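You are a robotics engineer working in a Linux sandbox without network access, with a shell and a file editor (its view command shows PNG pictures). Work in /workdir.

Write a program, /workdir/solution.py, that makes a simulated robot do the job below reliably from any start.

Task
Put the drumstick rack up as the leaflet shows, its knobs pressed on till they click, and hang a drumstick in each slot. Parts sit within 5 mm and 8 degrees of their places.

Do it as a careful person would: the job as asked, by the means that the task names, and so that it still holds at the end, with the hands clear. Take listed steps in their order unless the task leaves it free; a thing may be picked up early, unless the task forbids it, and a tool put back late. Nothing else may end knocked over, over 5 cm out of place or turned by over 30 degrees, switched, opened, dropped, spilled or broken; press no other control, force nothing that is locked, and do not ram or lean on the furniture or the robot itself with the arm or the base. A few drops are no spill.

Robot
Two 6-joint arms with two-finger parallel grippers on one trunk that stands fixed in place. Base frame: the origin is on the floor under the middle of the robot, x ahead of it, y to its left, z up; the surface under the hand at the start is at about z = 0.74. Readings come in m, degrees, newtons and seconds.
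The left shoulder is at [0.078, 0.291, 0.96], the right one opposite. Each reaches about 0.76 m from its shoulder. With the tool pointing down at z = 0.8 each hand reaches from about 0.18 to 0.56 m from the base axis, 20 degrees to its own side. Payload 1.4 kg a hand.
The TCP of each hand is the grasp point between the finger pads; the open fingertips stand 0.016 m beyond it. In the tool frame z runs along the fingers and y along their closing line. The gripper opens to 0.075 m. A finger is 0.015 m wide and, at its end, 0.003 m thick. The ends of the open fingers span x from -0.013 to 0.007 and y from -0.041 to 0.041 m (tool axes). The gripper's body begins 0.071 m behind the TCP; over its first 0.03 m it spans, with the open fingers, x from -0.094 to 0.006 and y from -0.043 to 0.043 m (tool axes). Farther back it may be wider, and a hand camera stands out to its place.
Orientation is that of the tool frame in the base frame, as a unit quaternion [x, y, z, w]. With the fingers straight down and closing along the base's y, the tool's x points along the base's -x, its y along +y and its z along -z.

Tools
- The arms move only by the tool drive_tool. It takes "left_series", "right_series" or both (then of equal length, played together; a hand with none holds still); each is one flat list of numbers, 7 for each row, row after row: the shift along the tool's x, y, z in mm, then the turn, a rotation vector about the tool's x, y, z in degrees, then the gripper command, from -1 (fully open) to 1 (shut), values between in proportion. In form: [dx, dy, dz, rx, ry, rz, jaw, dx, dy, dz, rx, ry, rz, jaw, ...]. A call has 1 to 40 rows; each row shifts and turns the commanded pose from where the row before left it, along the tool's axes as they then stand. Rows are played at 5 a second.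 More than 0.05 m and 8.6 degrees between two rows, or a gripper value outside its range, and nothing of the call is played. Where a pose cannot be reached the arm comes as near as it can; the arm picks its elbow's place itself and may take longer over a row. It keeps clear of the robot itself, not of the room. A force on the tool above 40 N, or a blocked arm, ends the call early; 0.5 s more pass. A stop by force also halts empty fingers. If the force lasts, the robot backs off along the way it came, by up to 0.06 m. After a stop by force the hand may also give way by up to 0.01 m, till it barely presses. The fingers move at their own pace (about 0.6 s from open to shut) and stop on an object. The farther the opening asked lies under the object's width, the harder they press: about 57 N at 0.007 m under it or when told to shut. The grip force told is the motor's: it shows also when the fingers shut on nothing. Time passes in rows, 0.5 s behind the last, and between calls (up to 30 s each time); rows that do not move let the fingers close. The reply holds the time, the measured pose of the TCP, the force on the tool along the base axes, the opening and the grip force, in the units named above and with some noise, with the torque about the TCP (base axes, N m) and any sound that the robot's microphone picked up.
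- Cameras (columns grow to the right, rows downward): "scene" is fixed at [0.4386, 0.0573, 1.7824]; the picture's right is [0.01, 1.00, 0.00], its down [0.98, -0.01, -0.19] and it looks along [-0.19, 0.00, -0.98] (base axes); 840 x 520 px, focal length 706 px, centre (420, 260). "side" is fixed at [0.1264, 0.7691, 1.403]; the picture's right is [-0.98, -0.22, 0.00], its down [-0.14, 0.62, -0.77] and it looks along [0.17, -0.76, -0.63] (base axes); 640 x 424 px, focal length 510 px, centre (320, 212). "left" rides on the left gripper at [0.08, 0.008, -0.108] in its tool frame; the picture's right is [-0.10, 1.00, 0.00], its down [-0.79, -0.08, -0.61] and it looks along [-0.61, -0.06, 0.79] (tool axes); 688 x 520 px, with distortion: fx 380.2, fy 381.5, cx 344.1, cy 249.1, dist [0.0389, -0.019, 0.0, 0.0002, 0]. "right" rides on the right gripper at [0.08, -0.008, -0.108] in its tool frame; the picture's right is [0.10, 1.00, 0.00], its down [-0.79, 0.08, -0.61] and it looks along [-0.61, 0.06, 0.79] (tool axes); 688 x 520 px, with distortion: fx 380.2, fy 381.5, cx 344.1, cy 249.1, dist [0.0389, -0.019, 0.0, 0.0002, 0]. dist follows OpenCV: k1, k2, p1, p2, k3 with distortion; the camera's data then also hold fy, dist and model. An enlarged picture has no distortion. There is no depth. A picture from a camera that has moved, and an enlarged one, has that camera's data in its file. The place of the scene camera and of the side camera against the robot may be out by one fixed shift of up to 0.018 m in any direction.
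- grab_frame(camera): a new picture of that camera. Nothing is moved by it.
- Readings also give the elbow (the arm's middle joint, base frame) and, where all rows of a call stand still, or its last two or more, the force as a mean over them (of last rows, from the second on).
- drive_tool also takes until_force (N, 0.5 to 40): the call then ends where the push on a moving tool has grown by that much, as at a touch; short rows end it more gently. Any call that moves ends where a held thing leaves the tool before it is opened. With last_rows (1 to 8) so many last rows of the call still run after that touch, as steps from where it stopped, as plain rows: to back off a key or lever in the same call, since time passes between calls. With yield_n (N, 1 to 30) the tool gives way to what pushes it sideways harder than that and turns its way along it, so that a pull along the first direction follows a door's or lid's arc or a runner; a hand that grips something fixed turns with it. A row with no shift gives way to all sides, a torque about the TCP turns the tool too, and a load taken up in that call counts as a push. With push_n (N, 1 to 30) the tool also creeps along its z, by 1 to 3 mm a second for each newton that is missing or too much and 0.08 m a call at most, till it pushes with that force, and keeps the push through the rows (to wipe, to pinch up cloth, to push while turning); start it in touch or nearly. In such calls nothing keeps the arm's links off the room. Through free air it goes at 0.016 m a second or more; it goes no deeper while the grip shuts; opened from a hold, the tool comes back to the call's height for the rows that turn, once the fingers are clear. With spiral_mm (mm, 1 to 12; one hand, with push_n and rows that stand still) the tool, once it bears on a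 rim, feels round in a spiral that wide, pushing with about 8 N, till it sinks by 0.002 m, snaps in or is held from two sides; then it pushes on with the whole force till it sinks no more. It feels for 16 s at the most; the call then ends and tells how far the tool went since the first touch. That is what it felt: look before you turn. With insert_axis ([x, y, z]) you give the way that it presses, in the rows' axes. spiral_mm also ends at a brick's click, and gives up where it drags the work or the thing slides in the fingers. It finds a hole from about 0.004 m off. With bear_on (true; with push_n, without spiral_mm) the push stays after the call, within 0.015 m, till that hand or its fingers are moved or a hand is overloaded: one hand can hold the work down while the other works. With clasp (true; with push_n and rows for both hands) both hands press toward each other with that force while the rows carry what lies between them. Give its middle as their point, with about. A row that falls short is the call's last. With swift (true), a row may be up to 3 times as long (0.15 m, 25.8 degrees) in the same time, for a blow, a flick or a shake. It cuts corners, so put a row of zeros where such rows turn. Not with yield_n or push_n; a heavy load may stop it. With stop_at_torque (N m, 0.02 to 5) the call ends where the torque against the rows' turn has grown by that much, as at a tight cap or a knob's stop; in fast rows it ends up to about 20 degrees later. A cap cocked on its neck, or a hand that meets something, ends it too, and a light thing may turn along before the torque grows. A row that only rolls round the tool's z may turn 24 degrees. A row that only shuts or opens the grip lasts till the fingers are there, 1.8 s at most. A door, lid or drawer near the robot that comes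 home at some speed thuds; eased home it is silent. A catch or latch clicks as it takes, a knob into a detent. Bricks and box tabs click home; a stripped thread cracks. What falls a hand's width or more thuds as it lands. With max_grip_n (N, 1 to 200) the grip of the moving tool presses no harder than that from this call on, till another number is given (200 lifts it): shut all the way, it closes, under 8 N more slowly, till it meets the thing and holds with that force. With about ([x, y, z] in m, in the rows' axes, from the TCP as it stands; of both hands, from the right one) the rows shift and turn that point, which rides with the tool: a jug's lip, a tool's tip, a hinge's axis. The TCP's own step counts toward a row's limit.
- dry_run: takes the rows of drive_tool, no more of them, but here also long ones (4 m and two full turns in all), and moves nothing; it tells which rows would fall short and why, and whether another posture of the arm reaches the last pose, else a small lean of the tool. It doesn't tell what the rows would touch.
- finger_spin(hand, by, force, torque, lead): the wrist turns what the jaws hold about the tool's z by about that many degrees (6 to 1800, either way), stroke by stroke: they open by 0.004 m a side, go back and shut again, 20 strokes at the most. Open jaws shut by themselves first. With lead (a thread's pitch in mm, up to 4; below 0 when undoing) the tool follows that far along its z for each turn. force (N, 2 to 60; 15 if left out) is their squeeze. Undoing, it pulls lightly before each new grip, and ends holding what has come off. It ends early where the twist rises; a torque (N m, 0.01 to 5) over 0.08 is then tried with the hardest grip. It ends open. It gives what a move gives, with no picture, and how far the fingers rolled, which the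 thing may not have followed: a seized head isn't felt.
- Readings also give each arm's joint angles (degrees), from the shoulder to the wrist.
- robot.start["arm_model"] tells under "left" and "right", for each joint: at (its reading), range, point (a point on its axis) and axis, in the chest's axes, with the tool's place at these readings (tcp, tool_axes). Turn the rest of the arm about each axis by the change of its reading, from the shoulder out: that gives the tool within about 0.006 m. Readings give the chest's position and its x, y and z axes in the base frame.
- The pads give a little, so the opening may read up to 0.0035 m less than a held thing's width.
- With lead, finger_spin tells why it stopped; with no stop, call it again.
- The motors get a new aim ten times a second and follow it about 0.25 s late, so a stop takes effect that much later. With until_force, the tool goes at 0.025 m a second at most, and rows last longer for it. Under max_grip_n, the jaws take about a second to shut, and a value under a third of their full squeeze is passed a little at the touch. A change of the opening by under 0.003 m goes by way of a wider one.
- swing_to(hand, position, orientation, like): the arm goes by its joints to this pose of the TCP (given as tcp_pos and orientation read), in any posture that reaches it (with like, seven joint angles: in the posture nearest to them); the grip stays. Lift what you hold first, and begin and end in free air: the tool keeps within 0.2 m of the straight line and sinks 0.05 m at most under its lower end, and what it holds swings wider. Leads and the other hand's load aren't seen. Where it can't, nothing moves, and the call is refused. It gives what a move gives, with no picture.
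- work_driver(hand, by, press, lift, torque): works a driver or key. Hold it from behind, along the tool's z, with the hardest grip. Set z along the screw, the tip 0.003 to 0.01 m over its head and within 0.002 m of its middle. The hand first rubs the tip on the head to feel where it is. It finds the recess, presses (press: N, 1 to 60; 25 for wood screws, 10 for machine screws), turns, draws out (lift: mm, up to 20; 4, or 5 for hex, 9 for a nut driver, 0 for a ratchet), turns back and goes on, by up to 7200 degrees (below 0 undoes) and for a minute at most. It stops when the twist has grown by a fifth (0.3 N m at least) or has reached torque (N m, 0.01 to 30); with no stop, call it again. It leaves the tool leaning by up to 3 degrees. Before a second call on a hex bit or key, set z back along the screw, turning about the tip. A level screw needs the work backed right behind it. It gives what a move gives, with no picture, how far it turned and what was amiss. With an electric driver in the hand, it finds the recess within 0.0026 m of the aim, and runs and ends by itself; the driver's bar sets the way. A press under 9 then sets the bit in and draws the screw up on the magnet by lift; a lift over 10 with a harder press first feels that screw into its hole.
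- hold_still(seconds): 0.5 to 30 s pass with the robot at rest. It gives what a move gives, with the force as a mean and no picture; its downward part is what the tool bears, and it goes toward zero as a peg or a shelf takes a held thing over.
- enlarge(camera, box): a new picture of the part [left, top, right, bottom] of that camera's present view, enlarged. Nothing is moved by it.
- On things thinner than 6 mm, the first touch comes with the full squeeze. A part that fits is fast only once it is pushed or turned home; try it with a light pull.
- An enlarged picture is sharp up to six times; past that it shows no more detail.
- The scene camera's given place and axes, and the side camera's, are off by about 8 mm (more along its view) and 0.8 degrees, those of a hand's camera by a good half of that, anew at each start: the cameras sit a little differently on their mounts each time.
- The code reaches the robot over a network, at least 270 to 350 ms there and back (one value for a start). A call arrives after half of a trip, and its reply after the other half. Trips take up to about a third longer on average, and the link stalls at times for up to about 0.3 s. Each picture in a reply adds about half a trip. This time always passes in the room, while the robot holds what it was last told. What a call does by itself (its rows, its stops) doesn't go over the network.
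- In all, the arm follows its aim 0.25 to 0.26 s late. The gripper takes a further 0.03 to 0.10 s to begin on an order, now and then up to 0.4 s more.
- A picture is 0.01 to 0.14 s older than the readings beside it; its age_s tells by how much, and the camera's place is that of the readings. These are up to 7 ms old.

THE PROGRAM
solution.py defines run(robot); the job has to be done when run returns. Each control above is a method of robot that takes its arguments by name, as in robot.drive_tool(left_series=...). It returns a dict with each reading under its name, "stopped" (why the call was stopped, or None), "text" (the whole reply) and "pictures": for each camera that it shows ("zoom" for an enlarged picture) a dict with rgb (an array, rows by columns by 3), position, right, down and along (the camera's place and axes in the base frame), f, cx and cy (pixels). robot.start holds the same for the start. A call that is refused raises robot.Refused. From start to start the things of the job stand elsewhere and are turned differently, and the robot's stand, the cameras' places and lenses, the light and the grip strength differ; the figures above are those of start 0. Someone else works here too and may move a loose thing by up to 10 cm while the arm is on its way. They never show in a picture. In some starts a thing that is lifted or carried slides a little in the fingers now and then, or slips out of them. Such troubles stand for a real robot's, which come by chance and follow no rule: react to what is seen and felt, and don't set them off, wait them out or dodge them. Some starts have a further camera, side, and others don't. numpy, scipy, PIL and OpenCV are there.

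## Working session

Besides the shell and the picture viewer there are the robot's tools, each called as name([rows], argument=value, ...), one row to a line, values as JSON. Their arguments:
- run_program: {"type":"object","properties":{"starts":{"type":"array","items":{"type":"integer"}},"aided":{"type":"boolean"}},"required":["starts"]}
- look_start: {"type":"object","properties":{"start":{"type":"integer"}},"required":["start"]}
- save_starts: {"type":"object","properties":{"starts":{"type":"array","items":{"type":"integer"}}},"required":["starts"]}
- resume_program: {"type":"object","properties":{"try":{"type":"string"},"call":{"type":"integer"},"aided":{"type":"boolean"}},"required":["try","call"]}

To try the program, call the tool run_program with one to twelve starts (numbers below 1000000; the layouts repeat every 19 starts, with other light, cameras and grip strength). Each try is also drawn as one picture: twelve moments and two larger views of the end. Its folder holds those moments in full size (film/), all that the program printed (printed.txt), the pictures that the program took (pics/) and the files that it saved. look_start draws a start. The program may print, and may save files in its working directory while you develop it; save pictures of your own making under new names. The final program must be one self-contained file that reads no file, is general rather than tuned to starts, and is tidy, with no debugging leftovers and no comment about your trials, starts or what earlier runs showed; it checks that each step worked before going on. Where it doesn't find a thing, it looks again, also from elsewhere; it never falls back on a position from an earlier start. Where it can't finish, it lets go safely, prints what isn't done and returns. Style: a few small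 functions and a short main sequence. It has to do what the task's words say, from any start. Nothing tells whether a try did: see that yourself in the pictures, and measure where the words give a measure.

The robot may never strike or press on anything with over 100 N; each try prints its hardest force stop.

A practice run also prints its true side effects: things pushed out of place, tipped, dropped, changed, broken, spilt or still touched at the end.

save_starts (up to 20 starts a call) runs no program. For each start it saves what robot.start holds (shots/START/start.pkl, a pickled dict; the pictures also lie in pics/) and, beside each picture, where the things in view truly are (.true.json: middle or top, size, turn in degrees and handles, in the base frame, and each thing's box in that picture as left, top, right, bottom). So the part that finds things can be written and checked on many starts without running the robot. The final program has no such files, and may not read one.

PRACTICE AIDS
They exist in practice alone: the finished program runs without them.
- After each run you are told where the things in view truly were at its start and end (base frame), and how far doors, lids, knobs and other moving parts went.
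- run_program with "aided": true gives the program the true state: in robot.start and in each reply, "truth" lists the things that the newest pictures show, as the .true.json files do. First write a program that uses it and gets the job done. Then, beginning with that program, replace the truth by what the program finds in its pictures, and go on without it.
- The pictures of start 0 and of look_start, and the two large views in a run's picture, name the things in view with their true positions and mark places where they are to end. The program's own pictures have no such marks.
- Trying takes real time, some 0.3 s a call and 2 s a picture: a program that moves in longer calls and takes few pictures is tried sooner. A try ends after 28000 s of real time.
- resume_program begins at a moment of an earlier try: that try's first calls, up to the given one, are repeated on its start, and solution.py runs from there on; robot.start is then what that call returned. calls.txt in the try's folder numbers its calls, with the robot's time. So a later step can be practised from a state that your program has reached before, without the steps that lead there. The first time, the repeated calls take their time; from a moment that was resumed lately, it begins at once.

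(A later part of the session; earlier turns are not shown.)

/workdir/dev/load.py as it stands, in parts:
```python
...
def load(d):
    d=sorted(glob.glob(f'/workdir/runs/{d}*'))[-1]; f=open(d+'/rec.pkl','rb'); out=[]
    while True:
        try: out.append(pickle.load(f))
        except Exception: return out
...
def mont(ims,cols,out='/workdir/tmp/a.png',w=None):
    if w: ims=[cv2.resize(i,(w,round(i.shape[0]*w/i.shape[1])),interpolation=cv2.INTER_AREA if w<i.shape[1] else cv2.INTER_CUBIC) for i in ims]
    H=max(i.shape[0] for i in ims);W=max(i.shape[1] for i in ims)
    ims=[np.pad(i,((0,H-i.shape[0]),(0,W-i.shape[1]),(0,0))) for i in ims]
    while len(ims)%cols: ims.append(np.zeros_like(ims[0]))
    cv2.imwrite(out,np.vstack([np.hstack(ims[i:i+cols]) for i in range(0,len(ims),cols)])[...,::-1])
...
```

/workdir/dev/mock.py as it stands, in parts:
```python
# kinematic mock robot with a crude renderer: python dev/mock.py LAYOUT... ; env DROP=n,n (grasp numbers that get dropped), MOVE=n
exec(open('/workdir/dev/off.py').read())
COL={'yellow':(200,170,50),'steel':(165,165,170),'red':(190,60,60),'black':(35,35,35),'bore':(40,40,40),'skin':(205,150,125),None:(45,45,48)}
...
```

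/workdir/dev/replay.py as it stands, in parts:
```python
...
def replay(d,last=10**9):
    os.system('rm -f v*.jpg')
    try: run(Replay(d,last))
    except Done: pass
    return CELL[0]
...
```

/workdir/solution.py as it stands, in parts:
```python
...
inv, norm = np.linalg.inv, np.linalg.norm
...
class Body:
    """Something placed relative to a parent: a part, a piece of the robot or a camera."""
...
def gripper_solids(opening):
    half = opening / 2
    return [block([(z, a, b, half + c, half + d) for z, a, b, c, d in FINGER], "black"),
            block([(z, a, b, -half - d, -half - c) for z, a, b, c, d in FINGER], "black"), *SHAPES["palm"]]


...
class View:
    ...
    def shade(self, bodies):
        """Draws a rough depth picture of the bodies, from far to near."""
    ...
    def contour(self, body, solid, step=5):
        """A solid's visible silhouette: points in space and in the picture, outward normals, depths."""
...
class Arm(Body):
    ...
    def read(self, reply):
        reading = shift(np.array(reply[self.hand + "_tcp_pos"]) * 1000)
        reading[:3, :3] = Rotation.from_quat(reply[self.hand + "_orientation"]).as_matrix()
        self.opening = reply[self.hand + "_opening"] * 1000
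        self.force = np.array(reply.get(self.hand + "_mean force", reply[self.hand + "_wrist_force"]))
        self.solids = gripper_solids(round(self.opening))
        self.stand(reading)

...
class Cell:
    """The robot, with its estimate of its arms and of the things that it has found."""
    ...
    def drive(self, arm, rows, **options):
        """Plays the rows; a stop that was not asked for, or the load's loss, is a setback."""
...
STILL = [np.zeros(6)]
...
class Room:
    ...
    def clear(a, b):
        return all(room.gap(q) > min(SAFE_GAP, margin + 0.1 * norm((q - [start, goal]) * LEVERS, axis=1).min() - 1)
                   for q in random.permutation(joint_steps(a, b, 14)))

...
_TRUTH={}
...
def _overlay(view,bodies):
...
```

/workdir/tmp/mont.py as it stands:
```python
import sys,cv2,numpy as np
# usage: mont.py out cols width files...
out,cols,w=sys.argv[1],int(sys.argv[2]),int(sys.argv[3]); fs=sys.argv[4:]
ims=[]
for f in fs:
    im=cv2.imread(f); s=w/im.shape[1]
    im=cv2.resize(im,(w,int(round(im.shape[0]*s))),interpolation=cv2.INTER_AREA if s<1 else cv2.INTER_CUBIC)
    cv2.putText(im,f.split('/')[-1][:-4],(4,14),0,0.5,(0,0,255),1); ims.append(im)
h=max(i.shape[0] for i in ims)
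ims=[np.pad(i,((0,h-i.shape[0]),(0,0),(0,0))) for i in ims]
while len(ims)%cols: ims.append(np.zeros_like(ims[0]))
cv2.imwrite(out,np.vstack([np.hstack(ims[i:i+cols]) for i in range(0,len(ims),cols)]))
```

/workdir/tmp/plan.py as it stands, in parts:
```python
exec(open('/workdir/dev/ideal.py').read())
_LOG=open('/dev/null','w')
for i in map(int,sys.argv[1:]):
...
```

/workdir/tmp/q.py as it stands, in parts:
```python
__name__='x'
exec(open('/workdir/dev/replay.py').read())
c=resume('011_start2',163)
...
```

View /workdir/tmp/m.png

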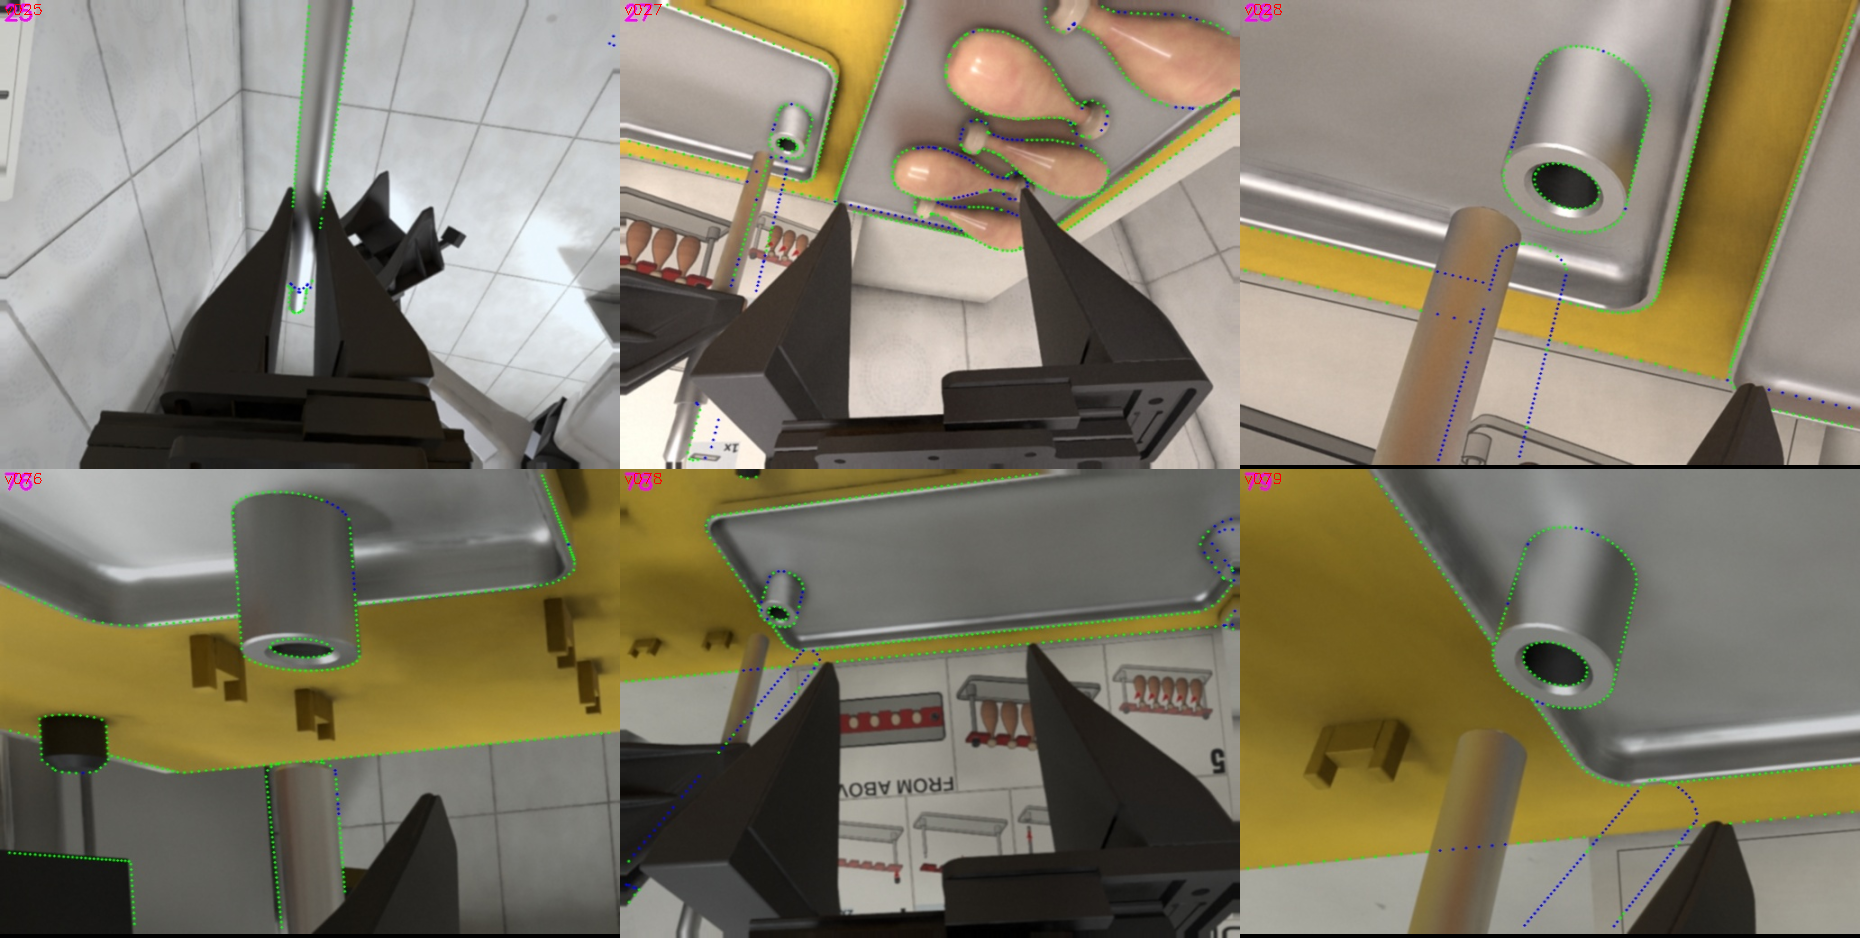

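```bash
cd /workdir; echo S1; grep -E '^\[(6[3-9]|7[01]) ' runs/012_start1/log.txt | cut -c1-200; echo S6;  grep -E '^\[(3[4-9]|[45][0-9]) ' runs/012_start6/log.txt | sed -E 's/(drum|knob|bar)\[[^]]*\] ?//g; s/drum:[0-9.]+ //g' | cut -c1-200; echo S12;  grep -E '^\[(1[3-5][0-9]|16[0-4]) ' runs/012_start12/log.txt | sed -E 's/(drum)\[[^]]*\] ?//g; s/drum:[0-9.]+ //g' | cut -c1-220
```

```text
S1
[64 192s]   study ['left'] boar:0.78 pan:0.92 tray:0.80 post:0.76 post:0.31 drum:0.38 drum:0.20 L[0.0, 1.2, -2.8] R[-0.3, 0.1, -0.6] 0.2s
[64 192s]      err pan[-2.6, -1.7, -0.5] post[-3.0, -1.8, -0.8] yaw -7.0 tilt 0 (est 1) post[-1.2, 4.2, -2.4] yaw -5.0 tilt 2 (est 2) drum[-3.3, -2.7, 0.8] drum[-2.5, -0.2, -1.0] GRIP [2.2, 0.1, 2.1, 
[65 192s]   study ['left'] boar:0.88 pan:0.96 post:0.39 L[0.0, -0.0, -0.1] R[-0.1, -0.0, -0.2] 0.3s
[65 192s]      err pan[-2.6, -1.7, -0.5] post[-1.2, 4.7, -3.2] yaw -5.0 tilt 2 (est 2) GRIP [2.7, 0.1, 2.8, -0.1, -2.1, 0.3]
[65 192s] doubt [0.68 0.63 0.46]
[65 192s] watch left from [ 16.22 190.87 175.8 ]
[67 201s]   study ['left'] boar:0.84 pan:0.94 post:0.65 knob:0.62 L[0.1, 0.3, -0.6] R[-0.1, 0.0, 0.2] 0.2s
[67 201s]      err pan[-2.6, -1.6, -0.4] post[-1.4, 4.8, -3.4] yaw -5.0 tilt 2 (est 2) GRIP [2.8, 0.1, 2.9, 0.3, -2.2, 0.3]
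[68 201s]   study ['left'] pan:0.91 post:0.60 L[-0.1, -0.1, 0.2] R[-0.0, 0.0, 0.0] 0.3s
[68 201s]      err pan[-2.6, -1.6, -0.4] post[-1.5, 4.8, -3.3] yaw -5.0 tilt 2 (est 2) GRIP [2.8, 0.1, 2.9, 0.3, -2.2, 0.3]
[68 201s] doubt [0.22 0.66 0.36]
[68 201s] watch left from [-180.17   65.07  175.8 ]
[70 209s]   study ['left'] boar:0.73 pan:0.91 tray:0.80 post:0.74 post:0.42 drum:0.15 L[-0.1, 0.2, -0.3] R[-0.0, 0.0, 0.0] 0.4s
[70 209s]      err pan[-2.5, -1.7, -0.5] post[-3.1, -1.7, -0.8] yaw -7.0 tilt 0 (est 1) post[-1.4, 5.1, -3.4] yaw -5.0 tilt 2 (est 2) drum[-2.5, -0.2, -0.9] GRIP [2.8, 0.1, 3.1, 0.2, -2.1, 0.2]
[71 209s]   study ['left'] boar:0.74 pan:0.97 post:0.18 L[0.2, 0.2, -0.2] R[-0.0, 0.0, -0.0] 0.4s
[71 209s]      err pan[-2.6, -1.8, -0.5] post[-1.4, 5.3, -3.5] yaw -5.0 tilt 2 (est 2) GRIP [2.7, 0.1, 3.2, 0.2, -2.1, 0.2]
[71 209s] SETBACK the post is not where it should be
S6
[34 134s] SAVED call 34
[37 147s] strayed? post 0.86 0.87 [ 1.45  0.07 -0.8   1.09 -0.44 -0.26] 
[37 147s]   study ['right'] post:0.88 L[0.1, 0.3, -1.1] R[-0.1, 0.0, -1.7] 0.2s
[37 147s]      err post[-2.4, 1.8, 0.4] yaw 1.0 tilt 2 (est 2) GRIP [-0.5, 0.1, 0.4, 0.3, -0.4, -0.1]
[37 147s] doubt [1.2  0.99 1.29]
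[37 147s] watch left from [ 109.48 -106.33  210.49]
[39 156s]   study ['left'] post:0.38 boar:0.45 pan:0.85 tray:0.90 L[-0.6, 0.9, -1.8] R[1.0, -0.3, 0.4] 1.3s
[39 156s]      err post[-0.9, 3.3, 1.4] yaw 1.0 tilt 2 (est 2) pan[-8.9, -4.3, 1.6] GRIP [-0.8, 0.1, 0.7, 0.4, -0.7, -0.1]
[40 156s]   study ['left'] post:0.47 boar:0.22 pan:0.87 tray:0.77 L[-0.1, -0.1, -0.1] R[0.2, -0.1, -0.0] 0.5s
[40 156s]      err post[-0.7, 3.2, 1.4] yaw 1.0 tilt 2 (est 2) pan[-9.0, -4.5, 1.8] GRIP [-0.8, 0.1, 0.8, 0.4, -0.7, -0.1]
[40 156s] doubt [0.57 0.51 0.84]
[40 156s] watch left from [109.48 197.33 129.13]
[42 167s]   study ['left'] post:0.76 boar:0.07 pan:0.93 tray:0.88 bar:0.81 post:0.69 knob:0.57 knob:0.57 L[1.2, -0.2, 0.1] R[-1.8, 1.3, 0.1] 0.3s
[42 167s]      err post[-2.8, 4.4, 0.9] yaw 2.0 tilt 2 (est 2) pan[-8.9, -4.5, 2.1] post[-7.2, -2.4, -0.2] GRIP [-0.5, 0.1, 0.7, 0.4, -0.8, -0.1]
[43 167s]   study ['left'] post:0.57 pan:0.88 bar:0.88 L[0.1, 0.3, -0.3] R[-0.2, 0.1, 0.2] 0.5s
[43 167s]      err post[-2.9, 4.6, 1.3] yaw 2.0 tilt 2 (est 2) pan[-9.0, -4.5, 1.9] GRIP [-0.7, 0.1, 0.8, 0.4, -0.7, -0.1]
[43 167s] doubt [0.31 0.45 0.65]
[44 170s] guide [ 0.  0. 39.] [-0.06 -0.09  0.11 -0.22 -0.15 -0.11] F [-3.12 -2.84  1.46]
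[46 170s] strayed? post 0.82 0.87 [ 4.6  -0.   -2.76 -1.   -0.96 -0.32] 
[46 170s]   study ['right', 'left'] post:0.89 boar:0.08 pan:0.93 tray:0.88 bar:0.79 post:0.72 knob:0.57 knob:0.57 L[0.1, 0.3, -0.4] R[-1.4, 1.2, -0.2] 0.3s
[46 170s]      err post[-3.3, 3.8, -0.4] yaw 2.0 tilt 1 (est 0) pan[-8.9, -4.3, 1.3] post[-7.5, -2.5, -0.4] GRIP [-0.3, 0.1, 0.5, 0.5, -0.7, -0.2]
[52 180s] guide [ 0.   0.  32.5] [-0.07 -0.41 -0.32 -0.29  0.01 -0.09] F [-0.74 -1.14 -2.52]
[55 185s] guide [ 0.  0. 24.] [ 2.08  2.2   4.48  0.87 -0.71  0.05] F [-0.64 -0.33  1.59]
[55 185s] guide [ 0.   0.  32.5] [ 2.08  2.2  -4.02  0.87 -0.71  0.05] F [-0.64 -0.33  1.59]
[58 191s] guide [ 0.  0. 39.] [ 0.08 -0.02  0.78  0.12  0.06  0.11] F [ 0.51  0.98 -1.72]
[59 193s] guide [ 0.  0. 54.] [-0.27  0.81  1.26  0.43 -0.21 -0.25] F [ 1.35  1.26 -3.86]
[59 193s] SETBACK something is in the hand's way
S12
[130 395s] strayed? knob 0.69 0.71 [-1.6   2.44  0.03  0.24 -0.46 -5.92] 
[130 395s]   study ['left'] boar:0.86 pan:0.90 post:0.47 knob:0.27 knob:0.69 L[0.5, 0.4, 0.1] R[-0.0, -0.1, -0.0] 0.2s
[130 395s]      err knob[-0.8, 1.7, 2.7]
[132 398s] strayed? knob 0.72 0.76 [ 1.26  1.04 -0.97  0.17  0.09  2.3 ] 
[132 398s]   study ['left'] boar:0.80 pan:0.91 post:0.36 knob:0.77 L[-1.0, -0.9, -0.0] R[-0.0, 0.0, 0.0] 0.2s
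[132 398s]      err post[-7.0, 0.0, 0.3] yaw -30.0 tilt 0 (est 0)
[133 401s] at grasp [ 0.36 -0.57  0.69 -0.56 -0.27  0.2 ] [-0.6   0.57  0.81]
[134 403s] opening 20.5 [ 0.39 -0.37  1.25]
[136 406s] strayed? knob 0.78 0.82 [-1.77  0.12  0.98  0.5  -2.43 -0.57] 
[136 406s]   study ['left'] boar:0.81 pan:0.92 post:0.46 knob:0.33 knob:0.81 L[0.5, 0.7, -0.2] R[0.0, -0.0, 0.0] 0.2s
[136 406s]      err post[-7.2, -0.0, 0.3] yaw -30.0 tilt 0 (est 0) knob[-1.5, 0.9, 0.9] yaw 50.0 tilt 0 (est 2) GRIP [-1.1, 0.1, 0.2, -0.1, -2.7, 0.0]
[138 413s] strayed? knob 0.81 0.84 [-0.09 -0.    0.23  0.1  -0.93  0.29] 
[138 413s]   study ['left'] boar:0.81 pan:0.88 tray:0.93 bar:0.86 post:0.12 post:0.10 knob:0.62 knob:0.82 L[-0.1, 0.2, 0.1] R[0.0, 0.1, -0.0] 0.2s
[138 413s]      err post[-7.2, 0.2, 0.3] yaw -30.0 tilt 0 (est 0) knob[-0.7, -0.5, 0.2] yaw 21.0 tilt 2 (est 0) GRIP [-1.2, 0.1, 0.3, 0.0, -2.9, 0.0]
[138 413s] doubt [1.12 1.28 1.3 ]
[138 413s] watch right from [  87.86 -327.9    18.97]
[140 421s]   study ['right'] boar:0.13 tray:0.49 bar:0.78 post:0.63 knob:0.32 L[0.1, -0.0, -0.0] R[-1.9, 0.1, 0.1] 0.2s
[140 421s]      err knob[-0.7, 1.2, 0.7] yaw 21.0 tilt 2 (est 1) GRIP [-0.5, 0.2, -0.5, -0.1, -3.8, 0.0]
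[141 421s]   study ['right'] bar:0.72 post:0.49 knob:0.81 L[0.1, 0.0, 0.0] R[-0.1, 0.0, 0.1] 0.2s
[141 421s]      err knob[-0.8, 1.0, 0.3] yaw 21.0 tilt 2 (est 1) GRIP [-0.9, 0.1, -0.2, -0.5, -1.8, -0.0]
[141 421s] doubt [0.63 0.89 0.35]
[141 421s] watch right from [-259.36 -268.38  213.55]
[143 431s]   study ['right'] boar:0.70 pan:0.70 tray:0.94 bar:0.89 post:0.63 knob:0.54 L[0.3, -0.3, 0.1] R[0.3, 0.7, -0.2] 0.3s
[143 431s]      err knob[-0.6, 0.6, 0.3] yaw 21.0 tilt 2 (est 1) GRIP [-1.0, 0.2, -0.1, -0.5, -1.7, 0.0]
[144 431s]   study ['right'] tray:0.91 bar:0.94 post:0.70 knob:0.70 L[0.1, -0.2, 0.1] R[-0.1, 0.2, -0.1] 0.6s
[144 431s]      err knob[-0.5, 0.2, 0.1] yaw 21.0 tilt 2 (est 2) GRIP [-1.2, 0.3, 0.1, -0.1, -1.0, 0.0]
[144 431s] doubt [0.63 0.68 0.22]
[144 431s] watch right from [-259.36 -268.38  213.55]
[146 434s]   study ['right'] boar:0.69 pan:0.75 tray:0.94 bar:0.88 post:0.72 knob:0.54 L[0.0, -0.1, 0.0] R[-0.7, 0.4, 0.2] 0.3s
[146 434s]      err knob[-0.5, 0.2, 0.2] yaw 21.0 tilt 2 (est 2) GRIP [-1.2, 0.3, 0.1, -0.2, -1.0, -0.0]
[147 434s]   study ['right'] tray:0.91 bar:0.94 post:0.68 knob:0.74 L[0.1, -0.1, 0.0] R[-0.1, 0.1, 0.0] 0.3s
[147 434s]      err knob[-0.4, -0.0, 0.1] yaw 21.0 tilt 2 (est 2) GRIP [-1.3, 0.3, 0.2, -0.1, -0.8, 0.0]
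[149 439s] guide [ 0.  0. 20.] [ 0.36  0.61 -1.    0.22  0.   -0.09] F [ 2.44 -1.17  0.76]
[151 439s] strayed? knob 0.62 0.67 [ 3.61  0.19 -3.57 -0.96 -8.49  0.02] 
[151 439s]   study ['left', 'right'] boar:0.79 pan:0.90 tray:0.96 bar:0.90 post:0.42 knob:0.56 knob:0.70 L[-0.3, -0.1, -0.1] R[-0.0, 0.0, -0.1] 0.3s
[151 439s]      err knob[-0.3, -0.5, 0.4] yaw 21.0 tilt 1 (est 0) GRIP [-1.3, 0.3, 0.2, -0.0, -0.9, 0.0]
[153 444s] guide [ 0.   0.  13.5] [-0.07 -0.13 -0.12 -0.05  0.02  0.04] F [ 0.04 -0.2   1.2 ]
[154 446s] guide [0. 0. 4.] [ 0.01 -0.71  0.39 -0.    0.17  0.05] F [0.28 0.28 1.56]
[155 448s]    reply drive_tool {'heard': 'snap'}
[155 448s] press [ 1.01 -0.25  3.12]
[157 448s] strayed? knob 0.8 0.81 [-2.14 -0.29  2.23 -0.38  5.38 -0.2 ] 
[157 448s]   study ['left', 'right'] boar:0.78 pan:0.92 tray:0.96 bar:0.89 post:0.48 knob:0.56 knob:0.82 L[0.2, 0.2, 0.2] R[0.2, -0.2, -0.0] 0.3s
[157 448s]      err knob[-0.6, -1.4, 0.8] yaw 21.0 tilt 1 (est 0) GRIP [-1.3, 0.3, 0.2, 0.0, -0.9, 0.0]
[157 448s] misfit 3.761189413113701 0.8922305764411027
[161 453s] strayed? knob 0.72 0.72 [ 0.23 -0.85  0.46  0.45  0.29  0.26] 
[161 453s]   study ['left', 'right'] boar:0.79 pan:0.89 tray:0.96 bar:0.94 post:0.54 knob:0.62 knob:0.74 L[-0.2, 0.3, 0.0] R[0.0, -0.1, -0.0] 0.4s
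[161 453s] INSTALLED Seat(kind='knob', y=150) 0.6757891584097432 [-0.06 -0.63  0.23  0.02 -0.03 39.97]
[162 456s] SAVED call 162
[162 456s] grasp 1.903411726883892 ('right', 'post', array([413.19, -80.51, 758.42])) (array([ 0.,  0., 99.]), 12, 16, 0, 6, 8.5, 0)
[164 464s]   study ['right'] boar:0.57 pan:0.89 tray:0.89 bar:0.75 post:0.18 post:0.32 L[-0.1, -0.4, 0.0] R[0.7, 1.5, 1.3] 0.2s
[164 464s]      err post[-3.0, -1.5, 0.4] yaw -30.0 tilt 1 (est 2)
[164 464s] SETBACK the post is not where it should be
```

```bash
cd /workdir; grep -E '^\[(34[5-9]|35[0-9]) ' runs/012_start2/log.txt | cut -c1-230; python tmp/mont.py tmp/m.png 3 620 runs/012_start2/v349.jpg runs/012_start2/v357.jpg runs/012_start16/v099.jpg runs/012_start16/v101.jpg runs/012_start6/v085.jpg runs/012_start12/v132.jpg; ls runs/012_start16/v0[6-9]* runs/012_start16/v10* runs/012_start6/v08* runs/012_start2/v3[45]*;  grep -E '^\[(6[0-9]|7[0-9]|8[0-9]|9[0-9]|10[0-4]) ' runs/012_start16/log.txt | grep -vE '\] (board|pan|tray|bar|knob|drumstick) ' | sed -E 's/(drum)\[[^]]*\] ?//g; s/drum:[0-9.]+ //g' | cut -c1-200
```

```text
[345 805s] SAVED call 345
[345 805s] grasp 7.121261274042402 ('left', 'drumstick', array([465.19, 396.03, 771.77])) (array([0., 0., 1.]), 24, 9, 180, 0, 8, 15)
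[347 810s] strayed? drumstick 0.86 0.89 [ 0.1  -0.25 -0.25  0.52  1.11  0.1 ] 
[347 810s]   study ['left'] boar:0.89 tray:0.93 drum:0.88 L[0.0, -0.2, -0.1] R[0.0, 0.0, -0.0] 0.2s
[349 814s] strayed? drumstick 0.88 0.9 [ 0.2   0.21 -0.45  0.43  1.01  0.03] 
[349 814s]   study ['left'] boar:0.89 tray:0.92 drum:0.89 L[-0.1, -0.1, -0.1] R[0.0, 0.0, -0.0] 0.3s
[353 822s] at grasp [ 0.05 -0.11  1.34 -0.22 -0.28 -0.24] [ 0.98  0.49 -0.8 ]
[354 824s] opening 25.5 [ 0.22  0.28 -0.14]
[357 830s] strayed? drumstick 0.3 0.73 [  2.23   0.21  -0.39   1.16 -19.21   0.41] YES
[357 830s]   study ['left'] boar:0.79 tray:0.93 drum:0.92 L[-0.1, -0.2, -0.1] R[-0.0, 0.0, -0.0] 0.3s
[357 830s]      err drum[0.1, -2.2, 2.5] yaw -3.0 tilt 19 (est 19) GRIP [2.2, 0.1, -0.1, 1.1, -19.3, 0.5]
[357 830s] SETBACK the drumstick cannot be brought to its place in this grip
runs/012_start16/v060.jpg
runs/012_start16/v065.jpg
runs/012_start16/v070.jpg
runs/012_start16/v072.jpg
runs/012_start16/v074.jpg
runs/012_start16/v076.jpg
runs/012_start16/v078.jpg
runs/012_start16/v081.jpg
runs/012_start16/v083.jpg
runs/012_start16/v091.jpg
runs/012_start16/v093.jpg
runs/012_start16/v099.jpg
runs/012_start16/v101.jpg
runs/012_start16/v109.jpg
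runs/012_start2/v340.jpg
runs/012_start2/v343.jpg
runs/012_start2/v344.jpg
runs/012_start2/v347.jpg
runs/012_start2/v349.jpg
runs/012_start2/v357.jpg
runs/012_start6/v081.jpg
runs/012_start6/v083.jpg
runs/012_start6/v085.jpg
[60 187s] strayed? post 0.85 0.86 [ 3.58  0.09 -6.   -3.04 -0.73 -0.15] 
[60 187s]   study ['right'] boar:0.82 pan:0.93 post:0.84 L[0.0, -0.0, -0.0] R[-0.4, 0.3, 0.1] 0.3s
[62 192s] at grasp [0.17 0.43 1.18 0.16 0.1  0.21] [-5.27 -2.22  1.03]
[63 194s] opening 10.9 [-3.26 -1.18  0.59]
[65 196s] strayed? post 0.86 0.87 [-3.03  0.06 -0.66  0.47  1.57  0.03] 
[65 196s]   study ['right'] boar:0.82 pan:0.92 post:0.87 L[0.0, -0.0, -0.0] R[-0.1, -0.2, -0.3] 0.2s
[65 196s]      err post[0.2, 0.9, 0.5] yaw -90.0 tilt 90 (est 90) GRIP [0.1, 0.2, -0.4, -0.0, 0.1, -0.1]
[66 201s]    reply drive_tool {'stopped': 'stopped in row 10 (right hand): the held thing left the tool; the commanded pose is now the measured one', 'stopped in row 10 (right hand)': 'the held thing 
[66 201s] SETBACK the post slipped out of the fingers
[70 212s]   study ['scene'] boar:0.52 pan:0.95 tray:0.60 bar:0.95 post:0.59 knob:0.62 knob:0.62 L[0.3, -0.3, -0.1] R[-0.1, -0.3, -0.0] 0.4s
[72 216s]   study ['left'] boar:0.77 pan:0.91 tray:0.94 bar:0.86 post:0.83 L[0.1, -0.2, 0.1] R[-0.0, -0.1, -0.0] 0.2s
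[74 224s]   study ['right'] boar:0.79 pan:0.90 tray:0.83 bar:0.87 post:0.77 knob:0.22 knob:0.47 L[0.0, 0.1, -0.0] R[-0.3, -0.0, -0.1] 0.2s
[74 224s] post [(0.92, 419, 271, 758, 'K'), (0.8, 419, 271, 759, 'S'), (0.53, 502, -44, 777, ''), (0.52, 544, -90, 761, ''), (0.52, 502, 115, 778, ''), (0.52, 389, -87, 761, ''), (0.44, 503, -287, 777
[76 246s]   study ['left'] boar:0.82 pan:0.94 tray:0.86 bar:0.91 post:0.73 knob:0.62 knob:0.60 L[-0.2, -0.1, 0.2] R[-0.0, 0.0, 0.0] 0.2s
[78 251s]   study ['right'] boar:0.76 pan:0.94 tray:0.88 bar:0.90 post:0.21 L[-0.0, -0.0, 0.0] R[0.9, -0.1, 0.3] 0.3s
[78 251s] post [(0.92, 419, 271, 758, 'K'), (0.81, 419, 271, 758, 'S'), (0.61, 391, -87, 761, ''), (0.52, 547, -89, 759, ''), (0.51, 184, -267, 765, ''), (0.49, 185, 448, 765, ''), (0.48, 184, -300, 7
[79 281s] SAVED call 79
[79 281s] grasp 0 None None
[79 281s] grasp 3.5745417206696084 ('right', 'post', array([390.74, -87.01, 760.91])) (array([ 0.,  0., 90.]), 12, 16, 0, 6, 12.5, 0)
[79 281s] grasp 4.010279317933626 ('right', 'post', array([414.47, -94.16, 760.73])) (array([ 0.,  0., 90.]), 12, 16, 0, -5, 12.5, 0)
[81 293s] strayed? post 0.68 0.76 [-1.02 -1.1  -2.1   0.18  0.53  0.17] 
[81 293s]   study ['right'] boar:0.86 pan:0.91 post:0.77 L[0.0, 0.0, -0.0] R[-0.4, 0.8, 0.4] 0.2s
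[81 293s]      err post[4.2, 1.1, -3.8]
[83 297s] strayed? post 0.77 0.79 [-0.73 -0.5   0.55  0.23 -0.58 -0.04] 
[83 297s]   study ['right'] boar:0.84 pan:0.92 post:0.78 L[0.0, -0.0, -0.0] R[-0.1, 0.3, 0.0] 0.3s
[83 297s]      err post[3.8, 1.0, -3.4]
[88 306s] at grasp [ 0.79  0.53 -0.49 -0.03 -0.32  0.16] [-4.74 -0.87 15.02]
[89 308s] opening 10.9 [-3.86 -1.05 15.06]
[91 310s] strayed? post 0.8 0.83 [-3.38 -0.11  3.09 -0.33  2.57  0.23] 
[91 310s]   study ['right'] boar:0.84 pan:0.92 post:0.79 L[0.0, -0.0, 0.0] R[-0.5, -0.3, -0.6] 0.2s
[91 310s]      err post[3.0, 0.6, 0.0] yaw -91.0 tilt 90 (est 90) GRIP [0.1, 0.1, 0.2, -0.0, 0.3, -0.0]
[93 317s]   study ['right'] boar:0.92 knob:0.55 knob:0.50 post:0.87 L[-0.0, -0.1, 0.0] R[0.6, 0.1, -0.3] 0.2s
[93 317s]      err post[0.0, -2.7, -0.0] yaw -179.0 tilt 87 (est 89) GRIP [0.3, 0.1, 0.4, 0.1, -0.4, -0.1]
[97 326s] grasp 8.46896712907811 ('right', 'post', array([414.39, -94.67, 762.8 ])) (array([ 0.,  0., 99.]), 12, 16, 0, -5, 12.5, 0)
[99 331s] strayed? post 0.44 0.63 [ 6.53  5.34  4.79 -3.65 -0.03 -0.86] YES
[99 331s]   study ['right'] boar:0.92 knob:0.52 knob:0.62 post:0.56 L[-0.0, 0.0, -0.0] R[-0.6, -0.2, -0.1] 0.2s
[99 331s]      err post[5.6, 1.3, 15.0]
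[101 334s] strayed? post 0.58 0.58 [-0.9   1.    3.96  3.9  -3.13  0.67] 
[101 334s]   study ['right'] boar:0.91 knob:0.58 post:0.57 L[0.0, -0.0, -0.0] R[0.2, -0.4, 0.1] 0.2s
[101 334s]      err post[5.6, 1.7, 16.4]
[103 340s] at grasp [ 0.14 -0.63  0.35  0.11 -0.05 -0.17] [-0.06 -0.41  0.5 ]
[104 341s] opening 0.0 [0.53 0.12 0.83]
[104 341s] SETBACK the fingers missed the post
```

View /workdir/tmp/m.png

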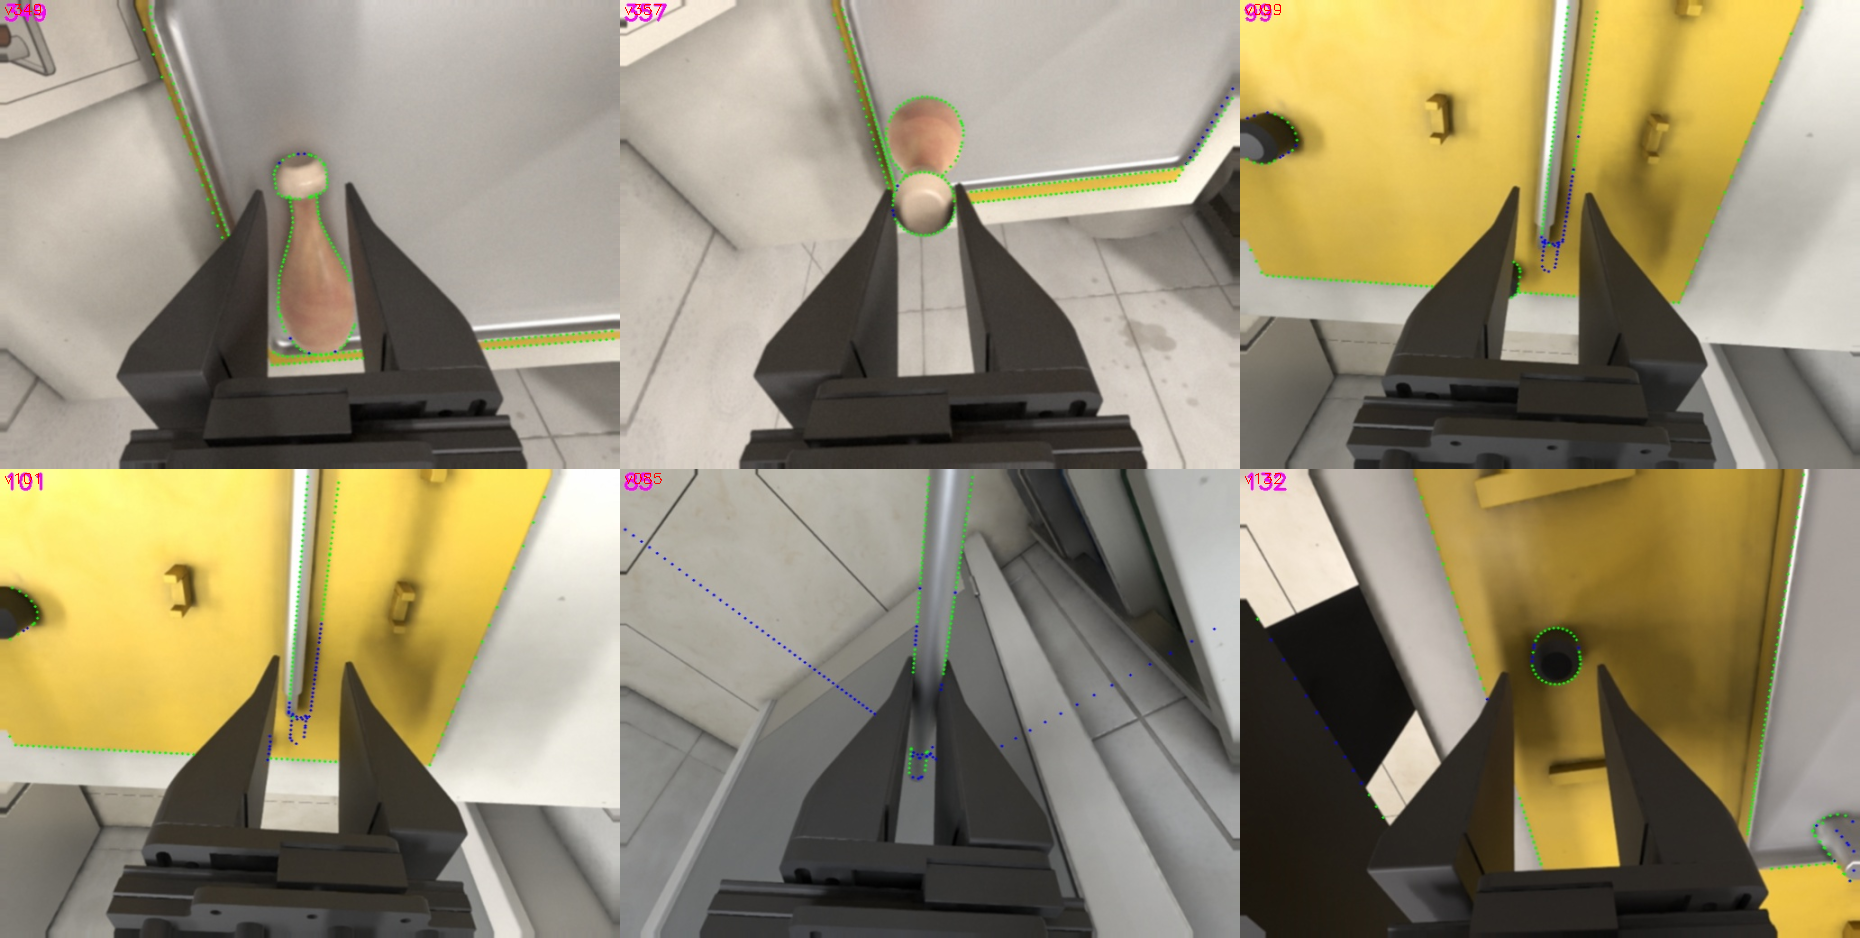

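```bash
cd /workdir; cat dev/off.py dev/load.py | head -70; python - <<'E'
import pickle
f=open('runs/012_start0/rec.pkl','rb')
R=[]
try:
    while 1: R.append(pickle.load(f))
except EOFError: pass
r=[x for x in R if x[1]==76][0]
for t in r[3]['truth']: print(t)
E
df -h /workdir | tail -1; du -sh runs tmp; free -m
```

```text
# offline helper: load the dev build without running it, in tmp/off
import sys,os,pickle,time;sys.path.insert(0,'/workdir/dev')
from load import load,pic,mont
os.makedirs('/workdir/tmp/off',exist_ok=True);os.chdir('/workdir/tmp/off')
exec(compile(open('/workdir/solution.py').read(),'/workdir/solution.py','exec'))
_LOG=sys.stdout
class Still:
    Refused=Exception
    def __init__(s,i): s.start=pickle.load(open(f'/workdir/shots/{i}/start.pkl','rb'))
    def grab_frame(s,camera): _N[0]+=1; return s.start
import pickle,cv2,numpy as np,glob
def load(d):
    d=sorted(glob.glob(f'/workdir/runs/{d}*'))[-1]; f=open(d+'/rec.pkl','rb'); out=[]
    while True:
        try: out.append(pickle.load(f))
        except Exception: return out
def pic(r,name=None):
    p=dict(r['pictures'][name] if name else list(r['pictures'].values())[0])
    if p['rgb'].ndim<3: p['rgb']=cv2.imdecode(p['rgb'],1)[...,::-1].copy()
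    return p
def mont(ims,cols,out='/workdir/tmp/a.png',w=None):
    if w: ims=[cv2.resize(i,(w,round(i.shape[0]*w/i.shape[1])),interpolation=cv2.INTER_AREA if w<i.shape[1] else cv2.INTER_CUBIC) for i in ims]
    H=max(i.shape[0] for i in ims);W=max(i.shape[1] for i in ims)
    ims=[np.pad(i,((0,H-i.shape[0]),(0,W-i.shape[1]),(0,0))) for i in ims]
    while len(ims)%cols: ims.append(np.zeros_like(ims[0]))
    cv2.imwrite(out,np.vstack([np.hstack(ims[i:i+cols]) for i in range(0,len(ims),cols)])[...,::-1])
def ortho(ps,O,U,V,ur,vr,s=5,grid=10):
    u,v=np.meshgrid(np.arange(ur[0]*s,ur[1]*s)/s,np.arange(vr[0]*s,vr[1]*s)/s)
    X=np.array(O)+u[...,None]*np.array(U)/1e3+v[...,None]*np.array(V)/1e3
    out=np.zeros(u.shape+(3,),np.uint8)
    for p in ps:
        d=X-p['position'];z=d@p['along']
        a=(p['cx']-.5+p['f']*(d@p['right'])/z).astype('f4');b=(p['cy']-.5+p['f']*(d@p['down'])/z).astype('f4')
        H,W=p['rgb'].shape[:2];ok=(a>0)&(a<W-1)&(b>0)&(b<H-1)
        out[ok]=cv2.remap(p['rgb'],a,b,cv2.INTER_CUBIC)[ok]
    g=out.copy()
    for t in range(-500,500,grid):
        x=int((t-ur[0])*s);y=int((t-vr[0])*s)
        cv2.line(g,(x,0),(x,9999),(0,255,255));cv2.line(g,(0,y),(9999,y),(0,255,255))
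    out=cv2.addWeighted(out,.7,g,.3,0)
    for t in range(-500,500,grid):
        x=int((t-ur[0])*s);y=int((t-vr[0])*s)
        cv2.putText(out,str(t),(x+1,10),0,.35,(0,0,255));cv2.putText(out,str(t),(1,y-1),0,.35,(0,0,255))
    return out
def lib(*pats):
    g={}
    for f in sorted(sum([glob.glob('/workdir/src/'+p+'*.py') for p in pats or ('',)],[])): exec(compile(open(f).read(),f,'exec'),g)
    return g
def overlay(view,bodies,k=1,others=(),crop=None):
    im=cv2.resize(np.clip(view.rgb,0,255).astype('u1'),None,fx=k,fy=k,interpolation=cv2.INTER_CUBIC)
    D=view.depths({*bodies,*others})
    for b in bodies:
        for s in b.solids:
            P,px,n,d=view.contour(b,s)
            if not len(P): continue
            o=np.int32((px+3*n).round()); seen=D[o[:,1],o[:,0]]>d-8
            off,cl=view.nearest_edges(px,n,s.colour,1.5)
            hit=(cl>.08)&(abs(off)<.6+1.5*np.hypot(.5,s.slack*view.f/d))
            for p,h in zip(px[seen],hit[seen]): cv2.circle(im,tuple(np.int32(((p+.5)*k-.5)*16)),16,(0,255,0) if h else (0,0,255),-1,cv2.LINE_AA,4)
    return im
np.set_printoptions(precision=2,suppress=True,linewidth=170)
{'name': 'rack post', 'centre': [0.418, -0.133, 0.892], 'size': [0.012, 0.012, 0.16], 'yaw': -18.0, 'tilt': 2, 'foot_top_z': [0.812, 0.972]}
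{'name': 'rack post', 'centre': [0.42, 0.17, 0.838], 'size': [0.012, 0.012, 0.16], 'yaw': 6.0, 'tilt': 0, 'foot_top_z': [0.758, 0.918]}
{'name': 'slotted bar', 'centre': [0.275, 0.02, 0.766], 'size': [0.336, 0.048, 0.009], 'yaw': -90.0, 'tilt': 0, 'foot_top_z': [0.762, 0.771]}
{'name': 'chicken drumstick', 'centre': [0.273, 0.349, 0.775], 'size': [0.046, 0.038, 0.126], 'yaw': 3.0, 'tilt': 94, 'foot_top_z': [0.751, 0.799]}
{'name': 'chicken drumstick', 'centre': [0.324, 0.311, 0.775], 'size': [0.046, 0.038, 0.126], 'yaw': 176.0, 'tilt': 94, 'foot_top_z': [0.751, 0.799]}
{'name': 'chicken drumstick', 'centre': [0.372, 0.349, 0.775], 'size': [0.046, 0.038, 0.126], 'yaw': 2.0, 'tilt': 94, 'foot_top_z': [0.751, 0.799]}
{'name': 'chicken drumstick', 'centre': [0.415, 0.311, 0.775], 'size': [0.046, 0.038, 0.126], 'yaw': -175.0, 'tilt': 94, 'foot_top_z': [0.751, 0.799]}
{'name': 'chicken drumstick', 'centre': [0.468, 0.349, 0.775], 'size': [0.046, 0.038, 0.126], 'yaw': -2.0, 'tilt': 94, 'foot_top_z': [0.751, 0.799]}
{'name': 'post knob', 'centre': [0.333, -0.11, 0.764], 'size': [0.022, 0.022, 0.02], 'yaw': 165.0, 'tilt': 0, 'foot_top_z': [0.754, 0.774]}
{'name': 'post knob', 'centre': [0.254, -0.278, 0.764], 'size': [0.022, 0.022, 0.02], 'yaw': -41.0, 'tilt': 0, 'foot_top_z': [0.754, 0.774]}
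{'name': 'drip pan', 'centre': [0.42, 0.02, 0.771], 'size': [0.345, 0.12, 0.034], 'yaw': -90.0, 'tilt': 0, 'foot_top_z': [0.754, 0.788]}
{'name': 'drumstick rack leaflet', 'centre': [0.624, 0.029, 0.873], 'size': [0.42, 0.193, 0.265], 'yaw': -91.0, 'tilt': 0, 'foot_top_z': [0.74, 1.005]}
{'name': 'long yellow board', 'centre': [0.37, 0.04, 0.755], 'size': [0.88, 0.3, 0.031], 'yaw': -90.0, 'tilt': 0, 'foot_top_z': [0.74, 0.771]}
{'name': 'steel chicken tray', 'centre': [0.37, 0.33, 0.761], 'size': [0.23, 0.28, 0.014], 'yaw': -90.0, 'tilt': 0, 'foot_top_z': [0.754, 0.768]}
/dev/vda        252G  2.6G   79G   4% /
1002M	runs
28M	tmp
               total        used        free      shared  buff/cache   available
Mem:            3984         362        3461          13         386        3622
Swap:              0           0           0
```

```bash
cd /workdir; mkdir -p tmp/ds; cp solution.py tmp/sol012.py; cp -r src tmp/src012; cat > tmp/dump.py <<'E'
import sys;A=sys.argv[1:];__name__='x'
exec(open('/workdir/dev/replay.py').read())
_LOG=open('/dev/null','w');_overlay=lambda v,b:np.zeros((8,8,3),'u1')
def save(cell): cell.drive(cell.left,STILL)
def restore(robot): return None
_s2=Cell.study
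def st(c,*views):
    r=_s2(c,*views)
    for v in views:
        T=_TRUTH.get(v.n,[])
        OUT.append(dict(n=v.n,cam=v.camera.kind,pose=v.camera.pose,f=v.f,centre=v.centre,rgb=cv2.imencode('.png',np.clip(v.rgb+.5,0,255).astype('u1'))[1],truth=T,
          limbs=[(b.kind,b.pose,getattr(b,'opening',0)) for b in c.limbs],
          things=[(b.kind,b.pose,b.parent.kind if b.parent.kind!='grip' else b.parent.parent.hand,float(np.mean(c.belief.hits.get((v,b)) or [0])),len(c.belief.hits.get((v,b),[]))) for b in c.things]))
    return r
Cell.study=st
for d in A:
    OUT=[];_N[0]=0;_TRUTH.clear();t=time.time()
    replay(d);pickle.dump(OUT,open(f'/workdir/tmp/ds/{d}.pkl','wb'));print(d,len(OUT),OUT[-1]['n'],round(time.time()-t),flush=True)
E
(timeout 560 python tmp/dump.py 012_start0 012_start12 012_start16 011_start0 > tmp/d1.txt 2>&1 &) ; timeout 560 python tmp/dump.py 012_start1/ 012_start2 012_start6 011_start4 2>&1 | tail; cat tmp/d1.txt | tail
```

```text
Traceback (most recent call last):
  File "/workdir/tmp/dump.py", line 18, in <module>
    replay(d);pickle.dump(OUT,open(f'/workdir/tmp/ds/{d}.pkl','wb'));print(d,len(OUT),OUT[-1]['n'],round(time.time()-t),flush=True)
    ~~~~~~^^^
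  File "<string>", line 27, in replay
  File "<string>", line 7, in __init__
  File "/workdir/dev/load.py", line 3, in load
    d=sorted(glob.glob(f'/workdir/runs/{d}*'))[-1]; f=open(d+'/rec.pkl','rb'); out=[]
                                                      ~~~~^^^^^^^^^^^^^^^^^^^
NotADirectoryError: [Errno 20] Not a directory: '/workdir/runs/012_start1/v143.jpg/rec.pkl'
```

```bash
cd /workdir; sed -i "s#d=sorted(glob.glob(f'/workdir/runs/{d}\*'))\[-1\]#d=sorted(glob.glob(f'/workdir/runs/{d}*'))[0]#" dev/load.py; timeout 560 python tmp/dump.py 012_start1 012_start2 012_start6 011_start4 2>&1 | tail; cat tmp/d1.txt | tail
```

```text
Not done: the knob -150 mm along the rack
Not done: the drumstick -106 mm along the rack
Not done: the drumstick -53 mm along the rack
Not done: the drumstick +0 mm along the rack
Not done: the drumstick +53 mm along the rack
Not done: the drumstick +106 mm along the rack
012_start1 25 138 184
Setback: something is in the hand's way
Setback: stopped in row 13 (left hand): the force on the tool changed by as much as was asked; the commanded pose now lies on the row's line, as far along as the tool got
012_start2 69 374 236
Setback: the post is not where it should be
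012_start0 28 106 93
```

```bash
cd /workdir; sleep 20; ls -la tmp/ds; cat > dev/ds.py <<'E'
import sys,os,glob;os.environ['OMP_NUM_THREADS']=os.environ['OPENBLAS_NUM_THREADS']='1'
exec(open('/workdir/dev/off.py').read().replace('/workdir/solution.py',os.environ.get('SOL','/workdir/solution.py')))
cv2.setNumThreads(1)
DS=[o for f in sorted(glob.glob('/workdir/tmp/ds/*.pkl')) for o in pickle.load(open(f,'rb'))]
def mk(o):
    v=object.__new__(View);v.camera=Body('camera',o['pose']);v.f=o['f'];v.centre=o['centre'];v.rgb=np.float32(cv2.imdecode(o['rgb'],1));v.size=np.array(v.rgb.shape[1::-1])
    v.depths=v.backdrop=np.full(v.rgb.shape[:2],1e5,np.float32)
    L=[Body(k,p) for k,p,_ in o['limbs']]
    for b,(k,_,op) in zip(L,o['limbs']):
        if k=='gripper': b.solids=gripper_solids(round(op))
    return v,L,[Body(t[0],t[1]) for t in o['things']]
def role(o,i):
    k,p,h=o['things'][i][:3]
    return 'own' if h==o['cam'] else 'helper' if h!='free' else 'seated' if p[2,3]>800 or k=='post' and p[2,2]>.9 else 'loose'
def cases(kind,r,least=25,far=480):
    return [(o,i) for o in DS for i,t in enumerate(o['things']) if t[0]==kind and t[4]>=least and o['cam']!='scene' and role(o,i)==r and norm(t[1][:3,3]-o['pose'][:3,3])<far]
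def crop(v,bodies,txt='',S=230,around=None):
    im=_overlay(v,bodies);px=np.vstack([v.contour(b,b.solids[0])[1] for b in around or bodies[:1]]+[v.size[None]/2][:0])
    if not len(px): px=v.size[None]/2
    c=(px.min(0)+px.max(0))/2;h=max(np.ptp(px,axis=0).max()*.6,50)
    im=cv2.warpAffine(cv2.GaussianBlur(im,(0,0),max(.3,h/S*.7)),np.array([[S/2/h,0,S/2-c[0]*S/2/h],[0,S/2/h,S/2-c[1]*S/2/h]]),(S,S))
    cv2.putText(im,txt,(2,12),0,.4,(255,0,255),1);return im
E
cat > tmp/q.py <<'E'
exec(open('/workdir/dev/ds.py').read())
for k in('post','bar','knob','drumstick'):
    for r in('own','helper','seated','loose'):
        C=cases(k,r);print(k,r,len(C),np.percentile([o['things'][i][3] for o,i in C] or [0],[5,25,50,75]))
C=sorted(cases('post','helper'),key=lambda c:c[0]['things'][c[1]][3])[:32];ims=[]
for o,i in C:
    v,L,T=mk(o);v.shade(L+T);ims.append(crop(v,[T[i]],'%s %d %.2f'%(o['run'],o['n'],o['things'][i][3])))
mont(ims,8,'/workdir/tmp/m.png')
E
python tmp/q.py
```

```text
total 301824
drwxr-xr-x 2 agent agent     4096 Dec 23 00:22 .
drwxr-xr-x 5 agent agent     4096 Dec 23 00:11 ..
-rw-r--r-- 1 agent agent   520628 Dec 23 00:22 007_start14.pkl
-rw-r--r-- 1 agent agent   599714 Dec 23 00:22 007_start8.pkl
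-rw-r--r-- 1 agent agent  3424760 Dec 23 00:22 009_start1.pkl
-rw-r--r-- 1 agent agent  5408212 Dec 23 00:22 009_start16.pkl
-rw-r--r-- 1 agent agent 27557560 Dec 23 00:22 011_start0.pkl
-rw-r--r-- 1 agent agent 25208134 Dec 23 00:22 011_start12.pkl
-rw-r--r-- 1 agent agent 30803005 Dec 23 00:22 011_start2.pkl
-rw-r--r-- 1 agent agent 28737939 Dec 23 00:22 011_start4.pkl
-rw-r--r-- 1 agent agent 18562771 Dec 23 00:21 012_start0.pkl
-rw-r--r-- 1 agent agent 22389195 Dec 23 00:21 012_start1.pkl
-rw-r--r-- 1 agent agent 41812839 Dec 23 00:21 012_start12.pkl
-rw-r--r-- 1 agent agent 19308026 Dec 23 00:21 012_start16.pkl
-rw-r--r-- 1 agent agent 66600238 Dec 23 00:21 012_start2.pkl
-rw-r--r-- 1 agent agent 18091813 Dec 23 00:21 012_start6.pkl
post own 99 [0.63 0.84 0.89 0.93]
post helper 162 [0.67 0.84 0.91 0.97]
post seated 246 [0.23 0.73 0.86 0.91]
post loose 129 [0.42 0.73 0.81 0.86]
bar own 25 [0.91 0.92 0.94 0.97]
bar helper 36 [0.33 0.64 0.75 0.87]
bar seated 170 [0.13 0.87 0.94 0.97]
bar loose 145 [0.62 0.77 0.88 0.92]
knob own 24 [0.77 0.8  0.86 0.92]
knob helper 21 [0.55 0.63 0.68 0.79]
knob seated 17 [0.79 0.97 0.98 1.  ]
knob loose 58 [0.67 0.78 0.85 0.92]
drumstick own 17 [0.42 0.55 0.58 0.69]
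drumstick helper 32 [0.63 0.68 0.7  0.81]
drumstick seated 79 [0.5  0.58 0.65 0.72]
drumstick loose 478 [0.44 0.58 0.69 0.76]
```

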